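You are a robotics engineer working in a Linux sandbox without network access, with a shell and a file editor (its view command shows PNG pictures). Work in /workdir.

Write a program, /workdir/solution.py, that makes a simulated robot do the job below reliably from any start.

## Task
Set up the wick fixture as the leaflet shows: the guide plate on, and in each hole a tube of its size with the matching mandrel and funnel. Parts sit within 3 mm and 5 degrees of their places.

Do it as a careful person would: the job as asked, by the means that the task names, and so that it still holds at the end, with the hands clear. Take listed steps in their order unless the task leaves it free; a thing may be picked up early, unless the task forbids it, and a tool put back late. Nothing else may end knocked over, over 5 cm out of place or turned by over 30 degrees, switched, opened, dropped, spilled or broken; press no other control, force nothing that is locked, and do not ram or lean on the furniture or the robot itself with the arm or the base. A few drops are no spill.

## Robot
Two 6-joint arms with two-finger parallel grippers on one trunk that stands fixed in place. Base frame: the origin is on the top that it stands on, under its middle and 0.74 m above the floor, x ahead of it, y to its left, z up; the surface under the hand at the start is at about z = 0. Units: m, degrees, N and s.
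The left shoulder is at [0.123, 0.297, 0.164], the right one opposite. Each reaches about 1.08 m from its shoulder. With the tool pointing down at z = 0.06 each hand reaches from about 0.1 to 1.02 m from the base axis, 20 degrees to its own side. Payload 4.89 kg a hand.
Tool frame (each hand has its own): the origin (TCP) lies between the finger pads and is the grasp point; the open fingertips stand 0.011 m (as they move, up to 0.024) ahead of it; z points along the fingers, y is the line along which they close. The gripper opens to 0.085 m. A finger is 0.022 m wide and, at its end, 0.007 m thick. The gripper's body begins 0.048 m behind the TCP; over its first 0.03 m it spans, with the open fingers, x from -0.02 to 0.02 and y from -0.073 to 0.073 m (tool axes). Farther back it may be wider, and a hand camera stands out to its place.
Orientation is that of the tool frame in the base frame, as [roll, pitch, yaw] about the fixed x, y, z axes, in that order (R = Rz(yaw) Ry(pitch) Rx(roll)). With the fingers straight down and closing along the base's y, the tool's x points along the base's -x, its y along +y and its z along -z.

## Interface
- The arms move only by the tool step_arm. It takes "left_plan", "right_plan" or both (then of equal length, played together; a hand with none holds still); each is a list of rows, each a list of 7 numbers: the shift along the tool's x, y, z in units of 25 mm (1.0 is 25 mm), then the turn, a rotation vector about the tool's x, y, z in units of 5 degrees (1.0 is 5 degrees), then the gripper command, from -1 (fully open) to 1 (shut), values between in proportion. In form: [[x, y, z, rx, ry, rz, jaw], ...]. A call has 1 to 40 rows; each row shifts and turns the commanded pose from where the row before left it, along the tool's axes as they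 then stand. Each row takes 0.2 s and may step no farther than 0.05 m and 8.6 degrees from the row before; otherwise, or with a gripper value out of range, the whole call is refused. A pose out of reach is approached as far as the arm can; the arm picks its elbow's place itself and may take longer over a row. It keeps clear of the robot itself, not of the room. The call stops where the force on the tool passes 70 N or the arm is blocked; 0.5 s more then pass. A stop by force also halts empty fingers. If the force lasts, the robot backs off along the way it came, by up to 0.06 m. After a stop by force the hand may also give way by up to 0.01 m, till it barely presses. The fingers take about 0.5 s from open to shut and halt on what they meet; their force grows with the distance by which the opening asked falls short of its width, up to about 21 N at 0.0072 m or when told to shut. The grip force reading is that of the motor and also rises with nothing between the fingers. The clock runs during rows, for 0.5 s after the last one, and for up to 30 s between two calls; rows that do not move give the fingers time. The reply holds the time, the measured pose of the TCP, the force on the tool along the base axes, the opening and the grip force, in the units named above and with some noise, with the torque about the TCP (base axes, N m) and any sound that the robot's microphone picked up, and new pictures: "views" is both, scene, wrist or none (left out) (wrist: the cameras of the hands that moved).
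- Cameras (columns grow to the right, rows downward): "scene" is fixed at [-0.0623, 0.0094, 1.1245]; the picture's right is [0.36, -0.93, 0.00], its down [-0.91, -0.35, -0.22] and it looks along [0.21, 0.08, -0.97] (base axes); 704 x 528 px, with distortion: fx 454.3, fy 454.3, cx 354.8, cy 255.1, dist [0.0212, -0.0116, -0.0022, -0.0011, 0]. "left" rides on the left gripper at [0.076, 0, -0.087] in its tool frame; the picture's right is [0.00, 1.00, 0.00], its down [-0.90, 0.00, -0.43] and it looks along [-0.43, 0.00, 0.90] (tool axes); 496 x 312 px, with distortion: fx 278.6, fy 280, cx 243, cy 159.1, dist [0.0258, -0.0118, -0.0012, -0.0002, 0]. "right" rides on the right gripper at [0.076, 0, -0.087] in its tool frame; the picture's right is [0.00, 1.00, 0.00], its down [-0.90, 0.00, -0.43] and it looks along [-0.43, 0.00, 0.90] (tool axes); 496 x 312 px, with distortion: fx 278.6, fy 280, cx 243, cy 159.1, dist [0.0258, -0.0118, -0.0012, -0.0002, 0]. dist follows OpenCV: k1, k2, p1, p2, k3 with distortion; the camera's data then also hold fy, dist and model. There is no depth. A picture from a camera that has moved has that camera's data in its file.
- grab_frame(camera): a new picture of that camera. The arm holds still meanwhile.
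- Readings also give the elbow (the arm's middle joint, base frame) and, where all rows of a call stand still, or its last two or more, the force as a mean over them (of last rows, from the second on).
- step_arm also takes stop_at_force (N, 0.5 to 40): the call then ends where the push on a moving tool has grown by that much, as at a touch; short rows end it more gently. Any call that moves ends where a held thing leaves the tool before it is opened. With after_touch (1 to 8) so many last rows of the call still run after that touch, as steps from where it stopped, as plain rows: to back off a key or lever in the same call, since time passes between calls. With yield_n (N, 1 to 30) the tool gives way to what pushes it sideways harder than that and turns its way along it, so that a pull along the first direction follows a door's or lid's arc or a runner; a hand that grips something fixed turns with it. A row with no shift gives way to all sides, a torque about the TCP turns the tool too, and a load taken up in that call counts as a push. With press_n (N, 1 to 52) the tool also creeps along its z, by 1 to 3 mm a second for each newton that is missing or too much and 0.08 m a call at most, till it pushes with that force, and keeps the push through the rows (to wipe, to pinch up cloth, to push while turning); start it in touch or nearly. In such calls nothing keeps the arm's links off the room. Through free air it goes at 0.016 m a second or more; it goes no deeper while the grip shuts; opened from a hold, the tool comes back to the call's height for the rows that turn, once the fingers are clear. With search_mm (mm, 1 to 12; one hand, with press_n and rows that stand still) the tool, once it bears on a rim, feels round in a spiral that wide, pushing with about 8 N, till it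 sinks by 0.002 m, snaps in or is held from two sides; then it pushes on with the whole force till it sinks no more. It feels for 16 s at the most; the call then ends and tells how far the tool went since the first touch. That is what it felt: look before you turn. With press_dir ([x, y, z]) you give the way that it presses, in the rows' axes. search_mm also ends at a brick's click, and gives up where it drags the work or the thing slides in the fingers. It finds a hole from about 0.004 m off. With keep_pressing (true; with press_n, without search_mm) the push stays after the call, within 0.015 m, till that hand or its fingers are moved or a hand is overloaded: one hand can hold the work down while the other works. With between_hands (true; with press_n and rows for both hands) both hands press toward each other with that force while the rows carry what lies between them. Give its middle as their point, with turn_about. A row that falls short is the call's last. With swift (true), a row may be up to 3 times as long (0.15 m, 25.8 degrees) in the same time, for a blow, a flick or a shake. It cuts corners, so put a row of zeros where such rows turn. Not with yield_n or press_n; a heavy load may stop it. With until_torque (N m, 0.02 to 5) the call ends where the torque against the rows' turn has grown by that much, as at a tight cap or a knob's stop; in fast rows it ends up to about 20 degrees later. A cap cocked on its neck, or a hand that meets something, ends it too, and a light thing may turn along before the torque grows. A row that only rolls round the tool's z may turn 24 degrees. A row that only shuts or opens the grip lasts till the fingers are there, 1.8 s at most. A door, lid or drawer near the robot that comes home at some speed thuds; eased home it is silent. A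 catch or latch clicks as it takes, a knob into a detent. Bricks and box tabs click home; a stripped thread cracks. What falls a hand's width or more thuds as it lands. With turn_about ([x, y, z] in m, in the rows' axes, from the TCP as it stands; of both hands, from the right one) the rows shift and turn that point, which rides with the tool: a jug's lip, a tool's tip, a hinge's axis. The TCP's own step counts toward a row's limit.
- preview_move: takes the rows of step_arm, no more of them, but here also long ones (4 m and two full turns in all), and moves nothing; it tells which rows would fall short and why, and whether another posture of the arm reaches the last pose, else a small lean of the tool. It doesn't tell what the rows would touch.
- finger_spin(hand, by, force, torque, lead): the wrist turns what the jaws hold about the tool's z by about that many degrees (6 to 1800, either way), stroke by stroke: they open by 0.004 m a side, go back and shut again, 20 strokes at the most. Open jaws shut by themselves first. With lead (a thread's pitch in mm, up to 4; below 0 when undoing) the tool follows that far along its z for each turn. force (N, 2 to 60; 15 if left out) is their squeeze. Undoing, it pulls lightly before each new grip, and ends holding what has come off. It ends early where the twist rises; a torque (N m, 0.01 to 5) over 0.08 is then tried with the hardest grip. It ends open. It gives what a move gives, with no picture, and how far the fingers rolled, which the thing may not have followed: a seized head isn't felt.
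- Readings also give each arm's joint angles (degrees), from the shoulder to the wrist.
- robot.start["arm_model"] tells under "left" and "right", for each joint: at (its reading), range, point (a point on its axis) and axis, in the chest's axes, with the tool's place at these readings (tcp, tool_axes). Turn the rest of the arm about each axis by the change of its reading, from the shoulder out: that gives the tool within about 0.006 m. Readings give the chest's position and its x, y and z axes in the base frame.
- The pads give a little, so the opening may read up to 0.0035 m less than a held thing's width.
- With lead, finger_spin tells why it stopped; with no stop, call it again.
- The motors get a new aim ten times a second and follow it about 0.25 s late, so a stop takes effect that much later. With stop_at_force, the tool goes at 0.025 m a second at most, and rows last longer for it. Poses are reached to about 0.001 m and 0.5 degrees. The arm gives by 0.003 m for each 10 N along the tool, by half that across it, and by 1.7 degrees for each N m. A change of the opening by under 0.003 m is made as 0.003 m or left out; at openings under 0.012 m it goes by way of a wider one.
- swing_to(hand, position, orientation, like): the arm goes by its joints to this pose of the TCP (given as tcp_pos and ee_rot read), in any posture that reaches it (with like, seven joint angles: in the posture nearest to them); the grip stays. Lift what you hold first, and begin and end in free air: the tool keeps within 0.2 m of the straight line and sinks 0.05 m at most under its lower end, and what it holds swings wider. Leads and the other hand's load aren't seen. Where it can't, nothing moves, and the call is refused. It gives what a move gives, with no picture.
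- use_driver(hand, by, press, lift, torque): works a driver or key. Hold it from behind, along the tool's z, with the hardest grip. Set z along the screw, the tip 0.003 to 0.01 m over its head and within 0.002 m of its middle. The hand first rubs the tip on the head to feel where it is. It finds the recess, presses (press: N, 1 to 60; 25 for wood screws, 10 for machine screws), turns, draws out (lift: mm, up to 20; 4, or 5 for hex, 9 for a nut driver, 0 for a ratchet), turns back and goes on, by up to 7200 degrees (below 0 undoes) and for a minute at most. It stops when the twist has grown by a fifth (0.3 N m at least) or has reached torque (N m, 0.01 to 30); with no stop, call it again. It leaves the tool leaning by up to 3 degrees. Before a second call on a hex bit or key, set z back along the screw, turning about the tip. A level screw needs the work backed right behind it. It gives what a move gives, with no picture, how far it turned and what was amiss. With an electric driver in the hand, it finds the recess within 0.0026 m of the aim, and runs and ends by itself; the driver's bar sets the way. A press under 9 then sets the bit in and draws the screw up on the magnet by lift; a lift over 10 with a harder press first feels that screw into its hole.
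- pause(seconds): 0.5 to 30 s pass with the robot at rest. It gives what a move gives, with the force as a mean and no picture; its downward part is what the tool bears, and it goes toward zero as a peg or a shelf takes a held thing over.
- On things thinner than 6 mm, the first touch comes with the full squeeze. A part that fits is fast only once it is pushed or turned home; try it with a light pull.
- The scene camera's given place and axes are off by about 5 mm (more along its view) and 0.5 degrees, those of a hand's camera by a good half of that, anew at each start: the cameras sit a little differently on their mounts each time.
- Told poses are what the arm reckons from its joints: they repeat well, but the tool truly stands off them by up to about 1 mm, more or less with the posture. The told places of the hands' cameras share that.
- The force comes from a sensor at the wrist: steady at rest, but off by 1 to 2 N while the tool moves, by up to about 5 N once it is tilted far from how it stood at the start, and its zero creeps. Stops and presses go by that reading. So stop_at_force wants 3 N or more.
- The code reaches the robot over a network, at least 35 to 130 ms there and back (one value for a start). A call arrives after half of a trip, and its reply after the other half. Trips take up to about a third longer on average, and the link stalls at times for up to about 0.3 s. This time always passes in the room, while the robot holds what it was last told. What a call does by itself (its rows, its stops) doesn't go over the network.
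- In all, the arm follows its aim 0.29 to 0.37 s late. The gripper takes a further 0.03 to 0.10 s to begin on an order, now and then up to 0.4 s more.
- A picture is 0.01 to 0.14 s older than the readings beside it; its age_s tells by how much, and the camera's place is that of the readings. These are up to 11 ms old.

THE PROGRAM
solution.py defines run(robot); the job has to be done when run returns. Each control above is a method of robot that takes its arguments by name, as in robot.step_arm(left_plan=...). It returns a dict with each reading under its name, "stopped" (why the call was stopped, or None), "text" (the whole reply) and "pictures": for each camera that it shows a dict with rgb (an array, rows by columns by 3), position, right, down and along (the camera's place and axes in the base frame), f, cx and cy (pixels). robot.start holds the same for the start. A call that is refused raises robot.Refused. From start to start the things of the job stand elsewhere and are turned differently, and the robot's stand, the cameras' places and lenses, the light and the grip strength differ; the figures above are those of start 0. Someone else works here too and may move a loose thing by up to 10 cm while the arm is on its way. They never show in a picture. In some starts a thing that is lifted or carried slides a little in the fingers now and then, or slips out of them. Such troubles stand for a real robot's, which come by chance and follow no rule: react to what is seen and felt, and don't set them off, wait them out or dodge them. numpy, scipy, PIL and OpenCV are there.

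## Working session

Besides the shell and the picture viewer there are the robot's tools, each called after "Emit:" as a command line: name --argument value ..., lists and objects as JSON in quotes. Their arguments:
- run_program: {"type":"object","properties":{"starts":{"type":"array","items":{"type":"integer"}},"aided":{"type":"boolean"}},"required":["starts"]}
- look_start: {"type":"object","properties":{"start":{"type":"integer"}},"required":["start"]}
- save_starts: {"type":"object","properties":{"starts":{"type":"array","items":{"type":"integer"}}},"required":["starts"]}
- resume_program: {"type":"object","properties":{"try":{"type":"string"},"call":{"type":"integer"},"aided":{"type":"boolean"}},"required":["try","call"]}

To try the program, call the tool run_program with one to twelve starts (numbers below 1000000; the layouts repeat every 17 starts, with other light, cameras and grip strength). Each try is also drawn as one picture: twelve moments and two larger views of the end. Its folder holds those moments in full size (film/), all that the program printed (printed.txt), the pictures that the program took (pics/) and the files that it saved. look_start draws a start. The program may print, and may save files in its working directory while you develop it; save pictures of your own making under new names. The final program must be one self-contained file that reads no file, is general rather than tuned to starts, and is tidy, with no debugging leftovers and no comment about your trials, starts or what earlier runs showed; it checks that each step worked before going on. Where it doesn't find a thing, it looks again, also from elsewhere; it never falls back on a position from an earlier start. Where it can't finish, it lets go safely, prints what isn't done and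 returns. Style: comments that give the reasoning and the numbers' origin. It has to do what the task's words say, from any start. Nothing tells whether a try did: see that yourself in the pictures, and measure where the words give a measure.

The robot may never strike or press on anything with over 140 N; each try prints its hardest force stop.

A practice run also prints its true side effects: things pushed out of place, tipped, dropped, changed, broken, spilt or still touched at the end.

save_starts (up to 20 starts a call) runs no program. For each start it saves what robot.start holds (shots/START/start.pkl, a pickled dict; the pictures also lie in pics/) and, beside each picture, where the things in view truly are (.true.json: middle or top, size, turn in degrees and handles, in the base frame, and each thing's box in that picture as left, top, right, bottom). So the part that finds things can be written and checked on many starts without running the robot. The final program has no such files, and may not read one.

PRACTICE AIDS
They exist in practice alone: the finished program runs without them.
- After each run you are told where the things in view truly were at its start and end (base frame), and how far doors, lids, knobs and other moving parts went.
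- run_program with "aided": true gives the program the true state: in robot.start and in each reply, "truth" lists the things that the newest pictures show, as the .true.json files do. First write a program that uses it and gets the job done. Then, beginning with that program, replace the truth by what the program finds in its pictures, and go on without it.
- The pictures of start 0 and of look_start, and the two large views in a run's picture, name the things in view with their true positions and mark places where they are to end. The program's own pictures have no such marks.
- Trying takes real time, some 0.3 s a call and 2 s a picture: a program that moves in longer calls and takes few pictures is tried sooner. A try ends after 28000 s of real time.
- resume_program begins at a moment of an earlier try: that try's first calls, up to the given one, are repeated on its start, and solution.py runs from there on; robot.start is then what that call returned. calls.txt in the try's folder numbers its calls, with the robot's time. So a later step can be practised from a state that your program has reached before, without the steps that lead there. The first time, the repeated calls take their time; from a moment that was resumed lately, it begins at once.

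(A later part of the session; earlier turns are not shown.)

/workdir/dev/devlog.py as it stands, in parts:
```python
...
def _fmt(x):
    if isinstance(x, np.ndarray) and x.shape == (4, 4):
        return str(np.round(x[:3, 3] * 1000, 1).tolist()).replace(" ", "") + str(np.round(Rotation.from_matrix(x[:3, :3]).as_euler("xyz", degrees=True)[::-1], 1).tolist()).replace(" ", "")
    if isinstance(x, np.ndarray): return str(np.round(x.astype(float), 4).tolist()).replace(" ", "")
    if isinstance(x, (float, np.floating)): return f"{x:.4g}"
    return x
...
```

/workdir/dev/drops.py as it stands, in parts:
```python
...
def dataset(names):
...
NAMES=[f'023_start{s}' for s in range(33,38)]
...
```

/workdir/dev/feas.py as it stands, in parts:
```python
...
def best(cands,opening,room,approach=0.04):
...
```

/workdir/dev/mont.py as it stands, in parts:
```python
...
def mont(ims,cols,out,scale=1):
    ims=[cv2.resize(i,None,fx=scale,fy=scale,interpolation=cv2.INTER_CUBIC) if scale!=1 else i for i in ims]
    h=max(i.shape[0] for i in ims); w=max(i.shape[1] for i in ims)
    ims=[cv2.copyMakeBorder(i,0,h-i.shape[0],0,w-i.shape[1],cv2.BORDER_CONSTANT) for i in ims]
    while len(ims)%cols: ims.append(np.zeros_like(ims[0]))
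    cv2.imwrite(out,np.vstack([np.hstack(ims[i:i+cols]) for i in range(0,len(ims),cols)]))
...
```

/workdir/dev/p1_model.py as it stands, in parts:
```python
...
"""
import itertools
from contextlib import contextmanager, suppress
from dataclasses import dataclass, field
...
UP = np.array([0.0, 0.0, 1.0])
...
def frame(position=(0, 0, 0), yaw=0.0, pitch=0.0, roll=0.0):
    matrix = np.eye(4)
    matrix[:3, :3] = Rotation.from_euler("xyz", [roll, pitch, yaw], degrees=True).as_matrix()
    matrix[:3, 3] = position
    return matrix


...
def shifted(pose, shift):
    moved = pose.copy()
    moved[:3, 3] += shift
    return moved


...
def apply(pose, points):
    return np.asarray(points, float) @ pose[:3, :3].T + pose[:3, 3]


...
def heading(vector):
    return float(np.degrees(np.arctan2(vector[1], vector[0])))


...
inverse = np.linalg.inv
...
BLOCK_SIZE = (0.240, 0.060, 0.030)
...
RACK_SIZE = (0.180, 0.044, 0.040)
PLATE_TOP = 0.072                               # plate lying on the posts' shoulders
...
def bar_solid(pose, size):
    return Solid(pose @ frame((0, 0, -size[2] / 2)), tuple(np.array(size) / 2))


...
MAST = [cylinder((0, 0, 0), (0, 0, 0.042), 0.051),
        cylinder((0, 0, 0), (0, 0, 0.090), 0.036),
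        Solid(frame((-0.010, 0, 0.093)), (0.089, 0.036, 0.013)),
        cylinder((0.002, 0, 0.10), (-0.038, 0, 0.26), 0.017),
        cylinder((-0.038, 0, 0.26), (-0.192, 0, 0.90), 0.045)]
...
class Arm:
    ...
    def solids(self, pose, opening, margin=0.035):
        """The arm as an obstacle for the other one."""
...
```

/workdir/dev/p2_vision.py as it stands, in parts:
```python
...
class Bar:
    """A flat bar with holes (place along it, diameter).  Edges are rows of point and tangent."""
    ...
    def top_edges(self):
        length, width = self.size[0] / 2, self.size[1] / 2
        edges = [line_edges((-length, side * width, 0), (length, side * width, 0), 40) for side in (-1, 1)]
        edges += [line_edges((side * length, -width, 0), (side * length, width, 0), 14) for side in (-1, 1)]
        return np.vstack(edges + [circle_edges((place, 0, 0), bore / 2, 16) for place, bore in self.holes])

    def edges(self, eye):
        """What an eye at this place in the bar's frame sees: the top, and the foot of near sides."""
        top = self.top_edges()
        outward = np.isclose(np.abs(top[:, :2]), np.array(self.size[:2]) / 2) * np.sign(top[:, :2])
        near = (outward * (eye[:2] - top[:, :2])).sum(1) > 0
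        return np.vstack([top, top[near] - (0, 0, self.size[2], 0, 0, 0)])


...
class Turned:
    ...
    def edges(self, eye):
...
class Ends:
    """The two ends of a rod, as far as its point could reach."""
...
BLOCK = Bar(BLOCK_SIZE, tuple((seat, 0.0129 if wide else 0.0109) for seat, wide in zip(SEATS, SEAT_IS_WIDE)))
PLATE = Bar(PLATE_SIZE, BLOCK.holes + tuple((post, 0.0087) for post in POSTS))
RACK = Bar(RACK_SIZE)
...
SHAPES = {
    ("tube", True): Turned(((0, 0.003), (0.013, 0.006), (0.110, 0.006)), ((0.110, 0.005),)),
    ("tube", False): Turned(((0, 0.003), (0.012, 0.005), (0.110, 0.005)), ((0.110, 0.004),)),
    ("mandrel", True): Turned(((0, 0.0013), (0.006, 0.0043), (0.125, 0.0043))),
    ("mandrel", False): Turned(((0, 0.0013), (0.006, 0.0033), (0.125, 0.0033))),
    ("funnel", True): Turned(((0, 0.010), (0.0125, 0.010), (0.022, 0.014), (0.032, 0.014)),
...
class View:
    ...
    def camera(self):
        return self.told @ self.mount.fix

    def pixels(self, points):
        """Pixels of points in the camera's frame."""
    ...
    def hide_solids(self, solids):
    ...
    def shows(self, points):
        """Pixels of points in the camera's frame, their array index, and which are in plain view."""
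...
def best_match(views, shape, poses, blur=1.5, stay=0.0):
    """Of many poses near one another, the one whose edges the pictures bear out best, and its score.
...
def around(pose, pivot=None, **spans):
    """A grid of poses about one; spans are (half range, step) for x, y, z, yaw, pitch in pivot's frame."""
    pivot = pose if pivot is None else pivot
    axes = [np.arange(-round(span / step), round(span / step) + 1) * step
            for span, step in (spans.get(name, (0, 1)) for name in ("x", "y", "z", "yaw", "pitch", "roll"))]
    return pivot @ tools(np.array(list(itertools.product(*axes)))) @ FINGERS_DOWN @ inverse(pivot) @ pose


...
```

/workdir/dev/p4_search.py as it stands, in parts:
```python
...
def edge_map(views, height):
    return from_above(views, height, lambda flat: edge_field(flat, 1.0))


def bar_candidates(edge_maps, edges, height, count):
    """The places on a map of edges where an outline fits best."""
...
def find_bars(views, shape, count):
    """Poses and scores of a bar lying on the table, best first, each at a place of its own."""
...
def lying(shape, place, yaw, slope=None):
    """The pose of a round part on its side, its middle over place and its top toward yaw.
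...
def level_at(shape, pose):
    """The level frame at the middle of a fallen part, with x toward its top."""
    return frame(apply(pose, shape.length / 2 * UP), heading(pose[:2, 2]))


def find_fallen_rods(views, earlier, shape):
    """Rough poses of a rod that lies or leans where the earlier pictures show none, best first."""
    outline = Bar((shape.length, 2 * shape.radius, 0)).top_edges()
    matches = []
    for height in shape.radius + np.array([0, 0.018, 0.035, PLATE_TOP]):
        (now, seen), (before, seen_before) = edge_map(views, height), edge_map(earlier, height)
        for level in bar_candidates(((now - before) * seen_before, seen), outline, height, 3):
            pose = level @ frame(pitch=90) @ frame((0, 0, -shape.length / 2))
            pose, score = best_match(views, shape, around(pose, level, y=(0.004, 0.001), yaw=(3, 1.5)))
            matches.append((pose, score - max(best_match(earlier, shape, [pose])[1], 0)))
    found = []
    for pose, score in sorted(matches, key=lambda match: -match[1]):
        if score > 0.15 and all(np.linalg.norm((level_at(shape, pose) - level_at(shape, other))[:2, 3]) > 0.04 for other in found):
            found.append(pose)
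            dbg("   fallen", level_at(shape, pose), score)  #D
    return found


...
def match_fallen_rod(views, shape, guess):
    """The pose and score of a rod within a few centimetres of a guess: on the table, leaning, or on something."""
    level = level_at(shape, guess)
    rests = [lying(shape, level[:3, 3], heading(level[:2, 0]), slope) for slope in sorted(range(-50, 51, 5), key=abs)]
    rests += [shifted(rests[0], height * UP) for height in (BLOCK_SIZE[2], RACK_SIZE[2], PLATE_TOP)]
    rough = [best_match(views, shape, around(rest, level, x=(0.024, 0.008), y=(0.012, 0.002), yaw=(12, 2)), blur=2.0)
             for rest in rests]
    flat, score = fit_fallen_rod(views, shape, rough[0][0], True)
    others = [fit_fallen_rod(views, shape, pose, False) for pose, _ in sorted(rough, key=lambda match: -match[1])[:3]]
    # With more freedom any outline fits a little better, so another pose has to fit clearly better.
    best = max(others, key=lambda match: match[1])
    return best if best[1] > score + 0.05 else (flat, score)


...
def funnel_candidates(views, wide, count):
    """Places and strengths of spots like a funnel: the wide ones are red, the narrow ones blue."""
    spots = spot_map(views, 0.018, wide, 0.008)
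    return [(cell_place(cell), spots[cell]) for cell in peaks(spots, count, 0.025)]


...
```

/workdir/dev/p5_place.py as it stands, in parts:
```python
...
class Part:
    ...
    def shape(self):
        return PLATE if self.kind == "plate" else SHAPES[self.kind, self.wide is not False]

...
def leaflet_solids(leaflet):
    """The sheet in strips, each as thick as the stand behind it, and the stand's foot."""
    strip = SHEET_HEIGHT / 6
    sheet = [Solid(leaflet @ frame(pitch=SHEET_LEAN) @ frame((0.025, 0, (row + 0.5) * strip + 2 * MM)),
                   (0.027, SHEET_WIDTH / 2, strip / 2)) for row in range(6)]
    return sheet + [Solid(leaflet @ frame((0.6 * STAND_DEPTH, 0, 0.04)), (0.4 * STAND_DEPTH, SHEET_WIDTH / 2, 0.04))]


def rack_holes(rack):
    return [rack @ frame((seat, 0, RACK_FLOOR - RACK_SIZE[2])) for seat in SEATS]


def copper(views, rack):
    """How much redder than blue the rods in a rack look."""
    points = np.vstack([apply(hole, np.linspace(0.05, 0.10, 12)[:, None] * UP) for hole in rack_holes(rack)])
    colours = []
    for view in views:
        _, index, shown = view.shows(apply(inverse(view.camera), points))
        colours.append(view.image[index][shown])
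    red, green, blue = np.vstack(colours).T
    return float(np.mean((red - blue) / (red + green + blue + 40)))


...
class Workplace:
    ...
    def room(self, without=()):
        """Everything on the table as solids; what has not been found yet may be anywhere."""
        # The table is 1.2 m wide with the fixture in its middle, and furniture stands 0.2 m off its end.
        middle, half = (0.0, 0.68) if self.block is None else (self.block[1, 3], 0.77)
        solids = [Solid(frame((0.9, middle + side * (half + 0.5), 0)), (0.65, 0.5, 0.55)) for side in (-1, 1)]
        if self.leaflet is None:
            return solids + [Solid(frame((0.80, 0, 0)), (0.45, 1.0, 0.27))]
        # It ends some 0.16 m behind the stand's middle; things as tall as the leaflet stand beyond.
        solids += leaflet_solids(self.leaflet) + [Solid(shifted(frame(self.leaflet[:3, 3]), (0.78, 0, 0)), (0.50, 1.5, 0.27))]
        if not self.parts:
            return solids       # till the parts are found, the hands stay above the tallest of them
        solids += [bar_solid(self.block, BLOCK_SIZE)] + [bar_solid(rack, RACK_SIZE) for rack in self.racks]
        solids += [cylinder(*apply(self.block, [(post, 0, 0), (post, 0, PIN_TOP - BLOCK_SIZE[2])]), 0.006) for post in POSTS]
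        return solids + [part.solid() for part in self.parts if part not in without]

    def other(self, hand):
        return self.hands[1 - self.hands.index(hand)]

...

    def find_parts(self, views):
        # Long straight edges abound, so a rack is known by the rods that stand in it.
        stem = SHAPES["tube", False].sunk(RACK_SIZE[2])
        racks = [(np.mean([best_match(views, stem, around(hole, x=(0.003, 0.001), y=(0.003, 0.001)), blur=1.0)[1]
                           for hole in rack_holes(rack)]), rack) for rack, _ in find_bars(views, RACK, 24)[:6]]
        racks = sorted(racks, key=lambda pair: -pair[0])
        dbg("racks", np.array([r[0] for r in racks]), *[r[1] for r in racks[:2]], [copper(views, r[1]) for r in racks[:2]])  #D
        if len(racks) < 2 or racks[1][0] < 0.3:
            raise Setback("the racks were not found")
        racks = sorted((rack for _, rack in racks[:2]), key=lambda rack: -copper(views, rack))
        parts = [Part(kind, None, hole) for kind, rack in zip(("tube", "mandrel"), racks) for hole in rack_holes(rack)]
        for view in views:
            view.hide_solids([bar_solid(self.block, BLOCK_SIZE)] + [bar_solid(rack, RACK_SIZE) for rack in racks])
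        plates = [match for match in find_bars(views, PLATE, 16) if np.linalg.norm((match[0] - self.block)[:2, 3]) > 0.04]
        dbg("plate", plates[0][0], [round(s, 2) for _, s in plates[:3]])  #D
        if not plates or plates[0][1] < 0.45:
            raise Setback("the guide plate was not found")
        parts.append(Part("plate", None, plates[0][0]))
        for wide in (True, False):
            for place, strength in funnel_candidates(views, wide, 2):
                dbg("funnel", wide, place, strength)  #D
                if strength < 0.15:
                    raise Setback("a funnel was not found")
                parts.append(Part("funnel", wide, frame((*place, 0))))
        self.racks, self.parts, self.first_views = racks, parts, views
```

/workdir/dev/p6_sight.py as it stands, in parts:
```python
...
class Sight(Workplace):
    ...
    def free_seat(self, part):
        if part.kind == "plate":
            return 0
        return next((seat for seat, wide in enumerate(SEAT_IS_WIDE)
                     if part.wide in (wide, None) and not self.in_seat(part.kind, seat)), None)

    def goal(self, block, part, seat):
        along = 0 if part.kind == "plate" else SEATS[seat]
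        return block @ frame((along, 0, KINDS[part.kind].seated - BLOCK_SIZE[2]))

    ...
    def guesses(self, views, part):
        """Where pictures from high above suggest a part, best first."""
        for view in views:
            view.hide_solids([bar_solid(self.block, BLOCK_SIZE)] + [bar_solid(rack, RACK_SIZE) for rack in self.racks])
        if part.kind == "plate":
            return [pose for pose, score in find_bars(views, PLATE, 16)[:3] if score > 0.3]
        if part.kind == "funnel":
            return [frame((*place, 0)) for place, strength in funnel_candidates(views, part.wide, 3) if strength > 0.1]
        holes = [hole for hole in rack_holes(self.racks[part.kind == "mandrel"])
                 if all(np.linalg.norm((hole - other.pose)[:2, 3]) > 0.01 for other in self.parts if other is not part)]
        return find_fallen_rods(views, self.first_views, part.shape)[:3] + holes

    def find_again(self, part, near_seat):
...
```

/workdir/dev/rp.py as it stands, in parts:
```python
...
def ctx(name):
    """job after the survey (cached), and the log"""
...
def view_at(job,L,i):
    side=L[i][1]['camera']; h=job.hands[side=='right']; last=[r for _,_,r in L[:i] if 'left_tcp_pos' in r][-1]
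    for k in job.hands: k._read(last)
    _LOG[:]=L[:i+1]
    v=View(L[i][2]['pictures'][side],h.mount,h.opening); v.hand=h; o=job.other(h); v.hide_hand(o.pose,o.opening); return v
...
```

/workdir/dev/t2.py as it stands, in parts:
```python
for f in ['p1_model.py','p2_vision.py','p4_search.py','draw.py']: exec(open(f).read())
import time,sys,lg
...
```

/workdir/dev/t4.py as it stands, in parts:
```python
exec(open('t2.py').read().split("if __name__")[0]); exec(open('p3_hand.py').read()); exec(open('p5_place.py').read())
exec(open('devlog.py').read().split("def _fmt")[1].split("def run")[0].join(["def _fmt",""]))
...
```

```bash
cd /workdir/dev; cat > t21.py <<'E'
exec(open('/workdir/dev/drops.py').read().split("\nif __na"+"me__")[0])
import os,pickle
def cases():
    for name,a,b,kind,wide in (('024_start34',578,622,'mandrel',False),('024_start36',507,547,'tube',False),('024_start33',178,230,'tube',True),('024_start33',359,405,'mandrel',False),('024_start34',199,245,'tube',True),('024_start34',404,460,'tube',False),('024_start35',371,430,'mandrel',True),('024_start36',126,171,'tube',False),('024_start36',306,360,'tube',True)):
        job,L=ctx(name); grabs=[i for i,l in enumerate(L) if l[0]=='grab_frame']
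        def views_of(idx):
            vs=[]
            for i in idx:
                v=view_at(job,L,i); h=v.hand; o=job.other(h)
                v.hide_solids(MAST[:4]+h.arm.solids(h.pose,h.opening,0.01)[:5]+o.arm.solids(o.pose,o.opening,0.01)[:-1]+leaflet_solids(job.leaflet))
                vs.append(v)
            return vs
        idx=[i for i in grabs if a<i<=b and L[i][2]['pictures'][L[i][1]['camera']]['position'][2]>0.42]
        T=[t for i in grabs if a<i<b+30 for t in L[i][2]['truth'] if kind in t['name'] and t['tilt']>10]
        yield dict(name=name,call=a,job=job,views=views_of(idx),earlier=views_of(grabs[:8]),kind=kind,wide=wide,t=T[0],plate=True,L=L,idx=idx)
def every():
    yield from cases(); yield from dataset(NAMES)
if __name__=='__main__':
  exec(open('/workdir/dev/t21b.py').read())
  for n,d in enumerate(every()):
    if len(sys.argv)>1 and n not in eval(sys.argv[1]): continue
    QUIET[0]=True
    job=d['job']; t=d['t']; c=np.array(t['centre']); shape=SHAPES[d['kind'],d['wide']]
    t0=time.time(); found=finder(job,d,shape); dt=time.time()-t0
    def good(p):
        e=(inverse(frame(c,t['yaw']+90))@level_at(shape,p))[:2,3]; return abs(e[0])<0.035 and abs(e[1])<0.014 and abs((heading(p[:2,2])-t['yaw'])%180-90)<12
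    print(n,d['name'][-2:],d['call'],d['kind'][:3],t['tilt'],c[2],len(d['views']),' '.join(('*' if good(p) else '')+f'{s:.2f}' for p,s in found[:9]),round(dt),flush=True)
E
cat > t21b.py <<'E'
def finder(job,d,shape):
    views,earlier=d['views'],d['earlier']
    bars=[(BLOCK,job.block)]+[(RACK,r) for r in job.racks]+([(PLATE,job.goal(job.block,Part('plate',None,None),0))] if d.get('plate') else [])
    for v in views+earlier:
        for b,pose in bars:
            e=b.edges(apply(inverse(pose),v.camera[:3,3]))
            px=v.pixels(apply(inverse(v.camera)@pose,e[:,:3]))
            for p in np.round(px).astype(int): cv2.circle(v.nearest,tuple(p.tolist()),3,0,-1)
    outline = Bar((shape.length, 2 * shape.radius, 0)).top_edges()
    matches = []
    for height in shape.radius + np.array([0, 0.018, RACK_SIZE[2], PLATE_TOP]):
        (now, seen), (before, seen_before) = edge_map(views, height), edge_map(earlier, height)
        for level in bar_candidates(((now - before) * seen_before, seen), outline, height, 5):
            pose = level @ frame(pitch=90) @ frame((0, 0, -shape.length / 2))
            pose, score = best_match(views, shape, around(pose, level, y=(0.004, 0.001), yaw=(3, 1.5)))
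            matches.append((pose, score - max(best_match(earlier, shape, [pose])[1], 0)))
    found = []
    for pose, score in sorted(matches, key=lambda match: -match[1]):
        if score > 0.1 and all(np.linalg.norm((level_at(shape, pose) - level_at(shape, other))[:2, 3]) > 0.04 for other,_ in found):
            found.append((pose,score))
    return found
E
(python t21.py "range(0,9)" > /workdir/tmp/a.txt &  python t21.py "range(9,40)" > /workdir/tmp/b.txt; wait); cat /workdir/tmp/a.txt /workdir/tmp/b.txt
```

```text
0 34 578 man 90 0.044 8 0.44 0.39 0.39 0.23 0.16 5
1 36 507 tub 90 0.045 8 0.36 0.35 0.25 5
2 33 178 tub 90 0.006 8 *0.52 0.26 0.24 0.23 0.21 0.18 5
3 33 359 man 109 0.023 8 0.43 0.41 0.41 0.16 0.15 5
4 34 199 tub 90 0.006 8 *0.59 0.52 0.47 0.34 5
5 34 404 tub 90 0.005 8 0.58 *0.55 0.49 0.31 5
6 35 371 man 90 0.005 8 *0.55 0.35 0.33 0.15 0.14 5
7 36 126 tub 90 0.005 8 *0.56 0.35 0.32 0.14 5
8 36 306 tub 90 0.006 8 *0.56 0.43 0.35 0.32 5
9 33 109 tub 90 0.005 8 *0.49 0.15 0.15 5
10 33 196 tub 90 0.005 8 *0.39 0.20 0.19 0.10 5
11 33 282 tub 115 0.029 8 0.51 0.31 0.20 0.17 0.13 5
12 33 369 tub 90 0.006 8 *0.65 0.57 0.31 0.28 0.25 5
13 33 412 man 90 0.034 8 *0.46 0.19 0.18 0.15 5
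14 34 111 tub 90 0.005 8 *0.53 0.18 0.11 5
15 34 197 tub 90 0.006 8 *0.54 0.27 0.16 0.11 5
16 34 283 tub 90 0.005 8 *0.34 0.14 0.13 5
17 34 327 man 90 0.005 8 *0.53 0.28 0.17 5
18 34 370 tub 90 0.006 8 *0.45 0.28 0.11 5
19 34 413 man 90 0.004 8 *0.28 0.25 0.15 0.15 5
20 35 109 tub 90 0.006 8 *0.61 0.25 0.15 0.14 5
21 35 195 tub 70 0.021 8 *0.53 0.24 0.16 0.11 0.11 5
22 35 367 tub 90 0.006 8 *0.58 0.24 0.15 0.13 5
23 36 108 tub 90 0.005 8 *0.53 0.24 0.12 5
24 36 194 tub 90 0.005 8 *0.41 0.18 5
25 36 337 tub 90 0.006 8 *0.60 0.24 0.24 0.18 0.11 5
26 37 108 tub 90 0.005 8 *0.50 0.15 5
27 37 151 man 90 0.004 8 *0.44 0.24 0.24 0.24 0.17 0.14 5
28 37 237 man 90 0.005 8 *0.63 0.28 0.20 0.14 5
29 37 281 tub 90 0.006 8 *0.50 0.16 0.11 5
30 37 367 tub 90 0.005 8 *0.53 0.35 0.17 5
31 37 410 man 71 0.023 8 0.52 0.23 5
```

```bash
cd /workdir/dev; cat > t22.py <<'E'
exec(open('/workdir/dev/t21.py').read().split("\nif __na"+"me__")[0])
ims=[]
for n,d in zip(range(2),cases()):
    job=d['job']; t=d['t']; c=np.array(t['centre']); shape=SHAPES[d['kind'],d['wide']]
    print(c,t['yaw'],[_fmt(r) for r in job.racks])
    pose=frame(c,t['yaw']+90,90)@frame((0,0,-shape.length/2))
    print([round(best_match([v],shape,around(pose,level_at(shape,pose),y=(.002,.001),yaw=(1,1)))[1],2) for v in d['views']],[round(best_match([v],shape,[pose])[1],2) for v in d['earlier']])
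    for v in d['views']+d['earlier']:
        p,_,s=v.shows(apply(inverse(v.camera),c[None]))
        if s[0]:
            x,y=p[0].astype(int); im=np.pad(v.image,((70,70),(70,70),(0,0)))[y:y+140,x:x+140].astype(np.uint8)[::-1,::-1,::-1]
            ims.append(cv2.resize(im,None,fx=1.5,fy=1.5))
mont(ims,6,'/workdir/tmp/m.png')
E
python t22.py
```

```text
[ 0.39  -0.093  0.044] -175.0 ['[400.0,447.0,40.0][90.0,-0.0,0.0]', '[400.0,-111.0,40.0][90.0,-0.0,0.0]']
[0.0, 0.0, 0.44, 0.5, 0.09, 0.34, 0.49, 0.45] [0.03, 0.3, 0.05, 0.05, 0.0, 0.0, 0.17, 0.0]
[0.29  0.271 0.045] -1.0 ['[299.1,301.1,40.0][90.0,-0.0,0.0]', '[300.0,-259.0,40.0][90.0,-0.0,0.0]']
[0.49, 0.41, 0.61, 0.61, 0.0, 0.0, 0.16, 0.32] [0.14, 0.11, 0.06, 0.13, 0.0, 0.0, 0.01, 0.06]
```

View /workdir/tmp/m.png

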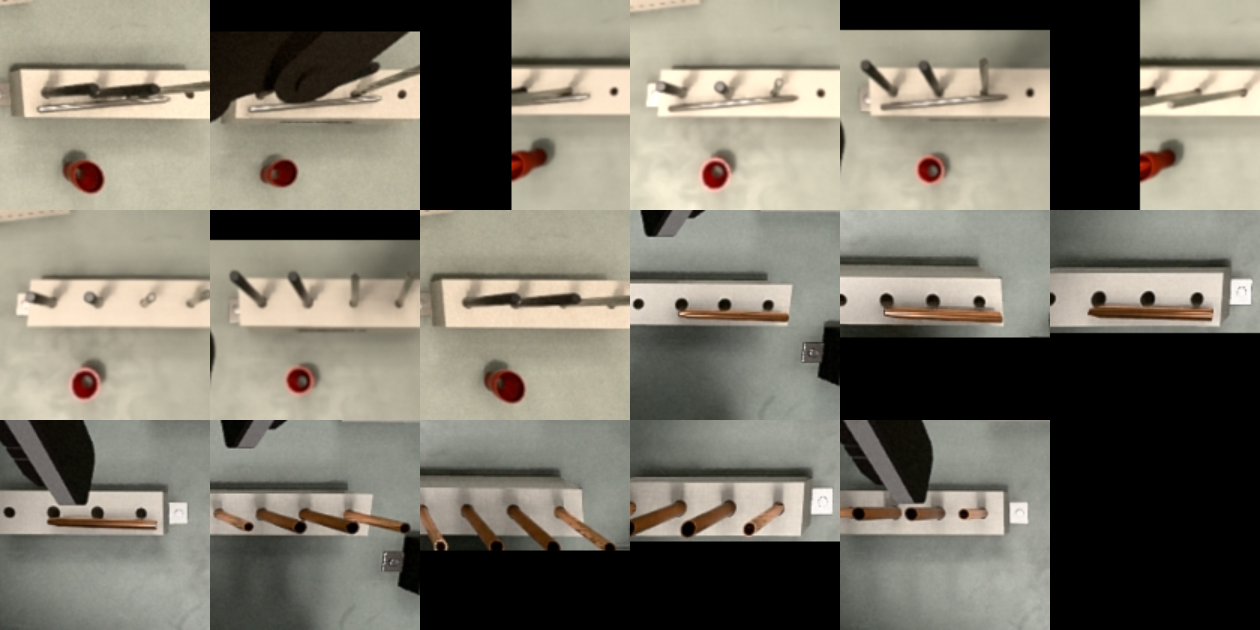

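```bash
cd /workdir/dev; cat > t21b.py <<'E'
def finder(job,d,shape):
    views,earlier=d['views'],d['earlier']
    outline = Bar((shape.length, 2 * shape.radius, 0)).top_edges()
    matches = []
    for height in shape.radius + np.array([0, 0.018, RACK_SIZE[2], PLATE_TOP]):
        (now, seen), (before, seen_before) = edge_map(views, height), edge_map(earlier, height)
        for level in bar_candidates(((now - before) * seen_before, seen), outline, height, 16):
            pose = level @ frame(pitch=90) @ frame((0, 0, -shape.length / 2))
            pose, score = best_match(views, shape, around(pose, level, y=(0.004, 0.001), yaw=(3, 1.5)))
            e=max(best_match(views, Ends(shape), around(way, z=(0.012, 0.001)),blur=1.0)[1] for way in (pose, pose @ frame(shape.length * UP, roll=180)))
            matches.append((pose, score - max(best_match(earlier, shape, [pose])[1], 0),e))
    found = []
    for pose, score,e in sorted(matches, key=lambda match: -match[1]-match[2]):
        if score > 0.1 and all(np.linalg.norm((level_at(shape, pose) - level_at(shape, other))[:2, 3]) > 0.04 for other,_ in found):
            found.append((pose,(score,e)))
    return found
E
sed -i "s/f'{s:.2f}'/f'{s[0]:.2f}+{s[1]:.2f}'.replace('0.','.')/; s/found\[:9\]/found[:5]/" t21.py
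sed -i "s/e=(inverse(frame(c,t\['yaw'\]+90))@level_at(shape,p))\[:2,3\]; return /e=(inverse(frame(c,t['yaw']+90))@level_at(shape,p))[:2,3]; return (t['tilt']!=90 and np.linalg.norm(e)<0.04) or /" t21.py
(python t21.py "range(0,14)" > /workdir/tmp/a.txt &  python t21.py "range(14,40)" > /workdir/tmp/b.txt; wait); cat /workdir/tmp/a.txt /workdir/tmp/b.txt
```

```text
0 34 578 man 90 0.044 8 .41+.10 .38+.06 .35+.10 .21+.14 .32+-.01 7
1 36 507 tub 90 0.045 8 .33+.36 *.30+.37 .34+.31 .32+.18 .11+.22 7
2 33 178 tub 90 0.006 8 *.52+.41 .33+.28 .24+.31 .34+.19 .26+.20 7
3 33 359 man 109 0.023 8 *.38+.18 .17+.36 .31+.21 .16+.35 .14+.34 6
4 34 199 tub 90 0.006 8 *.59+.46 .34+.20 .32+.20 .31+.16 .18+.25 7
5 34 404 tub 90 0.005 8 *.55+.37 .36+.21 .35+.16 .31+.20 .15+.32 7
6 35 371 man 90 0.005 8 *.55+.38 .27+.23 .26+.11 .27+.05 .21+.06 6
7 36 126 tub 90 0.005 8 *.56+.33 .30+.27 .28+.29 .18+.33 .27+.11 7
8 36 306 tub 90 0.006 8 *.56+.21 .32+.31 .27+.32 .36+.19 .16+.32 7
9 33 109 tub 90 0.005 8 *.49+.37 .22+.36 .12+.35 .15+.19 .16+.04 7
10 33 196 tub 90 0.005 8 *.39+.29 .20+.38 .16+.32 .19+.12 .11+-.05 7
11 33 282 tub 115 0.029 8 *.47+.28 .14+.49 .31+.24 .24+.10 .17+.16 6
12 33 369 tub 90 0.006 8 *.65+.50 .57+.49 .25+.28 .27+.15 .31+.06 5
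13 33 412 man 90 0.034 8 *.42+.25 .15+.37 .13+.33 .15+.28 .12+.18 5
14 34 111 tub 90 0.005 8 *.53+.35 .16+.32 .10+.19 .18+.09 .10+.16 7
15 34 197 tub 90 0.006 8 *.54+.33 .29+.53 .21+.59 .17+.31 .13+.29 7
16 34 283 tub 90 0.005 8 .37+.59 .11+.37 *.34+.14 .11+.33 .15+.24 7
17 34 327 man 90 0.005 8 *.53+.36 .18+.36 .11+.29 .28+.09 .15+.14 7
18 34 370 tub 90 0.006 8 *.45+.39 .29+.54 .28+.07 .12+.19 .15+.15 7
19 34 413 man 90 0.004 8 .11+.36 .21+.25 .15+.30 *.28+.09 .23+.08 7
20 35 109 tub 90 0.006 8 *.61+.38 .21+.48 .13+.45 .17+.31 .19+.29 7
21 35 195 tub 70 0.021 8 .28+.56 *.52+.28 .16+.52 .26+.19 .11+.30 7
22 35 367 tub 90 0.006 8 *.58+.28 .27+.43 .14+.35 .18+.20 .17+.18 7
23 36 108 tub 90 0.005 8 *.53+.37 .29+.39 .11+.21 .11+.16 .15+.09 7
24 36 194 tub 90 0.005 8 *.41+.27 .13+.27 .11+.09 .10+.10 6
25 36 337 tub 90 0.006 8 *.58+.38 .24+.26 .19+.31 .18+.26 .11+.19 5
26 37 108 tub 90 0.005 8 *.50+.27 .15+.42 .15+.23 .13+.11 .16+.08 6
27 37 151 man 90 0.004 8 .17+.49 *.34+.25 .19+.33 .24+.22 .10+.18 5
28 37 237 man 90 0.005 8 *.63+.38 .20+.44 .11+.25 .28+.04 .14+.09 5
29 37 281 tub 90 0.006 8 *.42+.32 .12+.30 .11+.09 .13+.00 5
30 37 367 tub 90 0.005 8 *.53+.39 .10+.37 .35+.12 .13+.15 .14+.04 5
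31 37 410 man 71 0.023 8 *.40+.16 .18+.07 .15+.09 .16+-.02 6
```

```bash
cd /workdir/dev; cat t16.py; python - <<'E'
def sub(f,a,b,n=1):
    s=open(f).read(); assert s.count(a)>=1,(f,a); open(f,'w').write(s.replace(a,b) if n==0 else s.replace(a,b,n))
sub('p4_search.py','np.array([0, 0.018, 0.035, PLATE_TOP])','np.array([0, 0.018, RACK_SIZE[2], PLATE_TOP])')
sub('p4_search.py','outline, height, 3):','outline, height, 16):')
sub('p4_search.py','''    best = max(others, key=lambda match: match[1])
    return best if best[1] > score + 0.05 else (flat, score)
''','''    pose, score = max([(flat, score + 0.05)] + others, key=lambda match: match[1])
    # Any long edge passes for a rod's side, so its ends count as much.
    return pose, np.mean([best_match(views, Ends(shape), [pose], blur=0.7)[1], best_match(views, shape, [pose], blur=1.0)[1]])
''')
sub('p6_sight.py','''        for view in views:
            view.hide_solids([bar_solid(self.block, BLOCK_SIZE)] + [bar_solid(rack, RACK_SIZE) for rack in self.racks])
        if part.kind == "plate":
            return [pose for pose, score in find_bars(views, PLATE, 16)[:3] if score > 0.3]
''','''        if part.kind == "plate":
            return [pose for pose, score in self.find_plates(views)[:3] if score > 0.3]
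''')
sub('p6_sight.py','''        holes = [hole for hole in rack_holes(self.racks[part.kind == "mandrel"])
                 if all(np.linalg.norm((hole - other.pose)[:2, 3]) > 0.01 for other in self.parts if other is not part)]
        return find_fallen_rods(views, self.first_views, part.shape)[:3] + holes
''','''        # A rod comes to rest within 0.2 m of where it falls.  On or in its own rack it is hard to see from here.
        rack = self.racks[part.kind == "mandrel"]
        way = np.linspace(rack[:2, 3], self.block[:2, 3], 10)
        fallen = [pose for pose in find_fallen_rods(views, self.first_views, part.shape)
                  if np.linalg.norm(way - level_at(part.shape, pose)[:2, 3], axis=1).min() < 0.35]
        on_rack = shifted(lying(part.shape, rack[:2, 3], heading(rack[:2, 0])), RACK_SIZE[2] * UP)
        holes = [hole for hole in rack_holes(rack)
                 if all(np.linalg.norm((hole - other.pose)[:2, 3]) > 0.01 for other in self.parts if other is not part)]
        return fallen[:2] + [on_rack] + holes + fallen[2:4]
''')
sub('p5_place.py','''        for view in views:
            view.hide_solids([bar_solid(self.block, BLOCK_SIZE)] + [bar_solid(rack, RACK_SIZE) for rack in racks])
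        plates = [match for match in find_bars(views, PLATE, 16) if np.linalg.norm((match[0] - self.block)[:2, 3]) > 0.04]
''','''        self.racks = racks
        plates = self.find_plates(views)
''')
sub('p5_place.py','''    def find_parts(self, views):''','''    def find_plates(self, views):
        """Poses and scores for the guide plate on the table; the block and the racks look too much like it."""
        views = [copy.deepcopy(view) for view in views]
        for view in views:
            view.hide_solids([bar_solid(self.block, BLOCK_SIZE)] + [bar_solid(rack, RACK_SIZE) for rack in self.racks])
        return [match for match in find_bars(views, PLATE, 16) if np.linalg.norm((match[0] - self.block)[:2, 3]) > 0.04]

    def find_parts(self, views):''')
sub('p5_place.py','self.racks, self.parts, self.first_views = racks, parts, views','self.parts, self.first_views = parts, views')
sub('p1_model.py','import itertools\n','import copy\nimport itertools\n')
E
```

```text
# re-run the estimator on every examined fallen rod of some runs
exec(open('/workdir/dev/rp.py').read())
import re
def cases(names,kinds=('tube','mandrel')):
  for name in names:
    job,L=ctx(name)
    for l in open(f'/workdir/runs/{name}/debug.txt'):
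        m=re.match(r'\[(\d+) t\d+\] examined (\w+) (tube|mandrel) (\[.*?\])(\[.*?\]) (\S+) (\S+) (\d) T',l)
        if not m or float(m[6])<10 or m[3] not in kinds: continue
        call=int(m[1]); pose=frame(np.array(eval(m[4]))/1000,*eval(m[5])); shape=SHAPES[m[3],m[2]=='wide']
        g=[i for i in range(call-40,call+1) if L[i][0]=='grab_frame'][-int(m[8]):]
        c=apply(pose,shape.length/2*UP)
        T=[t for i in g for t in L[i][2]['truth'] if m[3] in t['name'] and t['tilt']>10 and np.linalg.norm(t['centre']-c)<0.03]
        yield name,call,m[3],shape,pose,[view_at(job,L,i) for i in g],T[0] if T else None
if __name__=='__main__':
  for name,call,kind,shape,pose,views,t in cases(sys.argv[1:]):
    out=[]; _d=dbg
    def dbg(*a): out.append(a)
    r=''
    for vs in (views[:3],views):
        out.clear(); w,s=match_fallen_rod(vs,shape,pose)
        e=best_match(vs,Ends(shape),[w],blur=0.7)[1]
        r+=f' | flat{out[0][2]} s{s:.2f} e{e:.2f} turn{abs(round(wrap(heading(w[:2,2])-heading(pose[:2,2]))))}'+(f' err{1000*np.linalg.norm(apply(w,shape.length/2*UP)-t["centre"]):.0f}' if t else '')
    dbg=_d; print(name[-2:],call,kind[:3],'TRUE' if t else 'false',r,flush=True)
```

```bash
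cd /workdir/dev; python - <<'E'
def sub(f,a,b,n=1):
    s=open(f).read(); assert s.count(a)>=1,(f,a); open(f,'w').write(s.replace(a,b) if n==0 else s.replace(a,b,n))
sub('p5_place.py','''    def find_plates(self, views):
        """Poses and scores for the guide plate on the table; the block and the racks look too much like it."""
        views = [copy.deepcopy(view) for view in views]
        for view in views:
            view.hide_solids([bar_solid(self.block, BLOCK_SIZE)] + [bar_solid(rack, RACK_SIZE) for rack in self.racks])
        return [match for match in find_bars(views, PLATE, 16) if np.linalg.norm((match[0] - self.block)[:2, 3]) > 0.04]
''','''    def bars(self):
        return [bar_solid(self.block, BLOCK_SIZE)] + [bar_solid(rack, RACK_SIZE) for rack in self.racks]

    def of_table(self, views):
        """Copies of views with the block and the racks marked, which hide funnels and look much like the plate."""
        views = copy.deepcopy(views)
        for view in views:
            view.hide_solids(self.bars())
        return views
''')
sub('p5_place.py','''        self.racks = racks
        plates = self.find_plates(views)
''','''        self.racks, self.first_views = racks, views
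        views = self.of_table(views)
        plates = [match for match in find_bars(views, PLATE, 16) if np.linalg.norm((match[0] - self.block)[:2, 3]) > 0.04]
''')
sub('p5_place.py','self.parts, self.first_views = parts, views','self.parts = parts')
sub('p5_place.py','''        solids += [bar_solid(self.block, BLOCK_SIZE)] + [bar_solid(rack, RACK_SIZE) for rack in self.racks]
''','''        solids += self.bars()
''')
sub('p6_sight.py','self.find_plates(views)[:3]','find_bars(self.of_table(views), PLATE, 16)[:3]')
sub('p6_sight.py','''            return [frame((*place, 0)) for place, strength in funnel_candidates(views, part.wide, 3) if strength > 0.1]
''','''            spots = funnel_candidates(self.of_table(views), part.wide, 3)
            return [frame((*place, 0)) for place, strength in spots if strength > 0.1]
''')
E
sed -i 's/for vs in (views\[:3\],views):/for vs in (views[:3],):/' t16.py
(python t16.py 024_start33 024_start34 > /workdir/tmp/a.txt & python t16.py 024_start35 024_start36 > /workdir/tmp/b.txt; wait); cat /workdir/tmp/a.txt /workdir/tmp/b.txt | cut -c1-110
```

```text
33 239 tub TRUE  | flat[0.51, 0.25] s0.61 e0.51 turn0 err1
33 413 man TRUE  | flat[0.09, 0.13] s0.45 e0.34 turn0 err1
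33 447 man TRUE  | flat[0.14, 0.36] s0.46 e0.36 turn179 err1
34 254 tub TRUE  | flat[0.62, 0.3] s0.69 e0.62 turn0 err1
34 275 tub TRUE  | flat[0.61, 0.28] s0.68 e0.61 turn0 err1
34 296 tub TRUE  | flat[0.58, 0.28] s0.67 e0.58 turn0 err1
34 318 tub TRUE  | flat[0.59, 0.25] s0.68 e0.59 turn0 err1
34 352 tub TRUE  | flat[0.6, 0.24] s0.68 e0.60 turn0 err1
34 469 tub TRUE  | flat[0.3, 0.19] s0.44 e0.30 turn0 err1
34 500 tub TRUE  | flat[0.38, 0.24] s0.51 e0.38 turn0 err1
34 534 tub TRUE  | flat[0.33, 0.25] s0.46 e0.33 turn0 err1
34 635 man false  | flat[-0.01, 0.0] s0.24 e0.14 turn0
34 666 man false  | flat[-0.04, -0.05] s0.19 e-0.02 turn1
34 697 man false  | flat[-0.08, -0.08] s0.23 e0.04 turn0
34 726 man false  | flat[-0.05, -0.05] s0.25 e0.06 turn180
34 755 man false  | flat[-0.05, -0.05] s0.25 e0.07 turn0
34 786 man false  | flat[-0.04, -0.05] s0.26 e0.07 turn180
34 817 man false  | flat[-0.02, -0.05] s0.19 e-0.02 turn1
34 848 man false  | flat[-0.03, -0.05] s0.15 e-0.03 turn0
34 879 man false  | flat[-0.05, -0.04] s0.22 e0.02 turn179
35 439 man TRUE  | flat[0.38, 0.19] s0.52 e0.38 turn0 err1
35 462 man TRUE  | flat[0.47, 0.21] s0.59 e0.47 turn0 err1
35 489 man TRUE  | flat[0.42, 0.24] s0.56 e0.42 turn0 err1
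35 516 man TRUE  | flat[0.43, 0.23] s0.54 e0.43 turn0 err1
35 543 man TRUE  | flat[0.45, 0.26] s0.59 e0.45 turn0 err1
35 569 man TRUE  | flat[0.42, 0.27] s0.58 e0.42 turn0 err0
35 597 man TRUE  | flat[0.36, 0.21] s0.51 e0.36 turn0 err1
36 180 tub TRUE  | flat[0.43, 0.24] s0.55 e0.43 turn0 err1
36 214 tub TRUE  | flat[0.45, 0.33] s0.56 e0.45 turn1 err1
36 369 tub TRUE  | flat[0.43, 0.28] s0.55 e0.43 turn0 err1
36 404 tub TRUE  | flat[0.49, 0.29] s0.59 e0.49 turn0 err1
36 559 tub false  | flat[0.23, 0.19] s0.38 e0.23 turn0
36 579 tub false  | flat[0.18, 0.16] s0.35 e0.21 turn1
36 600 tub false  | flat[0.01, 0.03] s0.30 e0.17 turn2
36 621 tub false  | flat[0.03, -0.02] s0.20 e0.09 turn173
36 633 tub false  | flat[0.21, 0.2] s0.37 e0.21 turn0
36 650 tub false  | flat[0.24, 0.16] s0.39 e0.24 turn0
36 707 tub false  | flat[0.06, 0.05] s0.28 e0.18 turn0
36 721 tub false  | flat[0.04, -0.06] s0.18 e0.04 turn7
36 736 tub false  | flat[0.09, 0.08] s0.20 e0.09 turn0
36 782 tub false  | flat[0.06, 0.05] s0.28 e0.19 turn180
36 799 tub false  | flat[0.21, 0.18] s0.37 e0.21 turn0
36 822 tub false  | flat[0.2, 0.17] s0.35 e0.20 turn0
```

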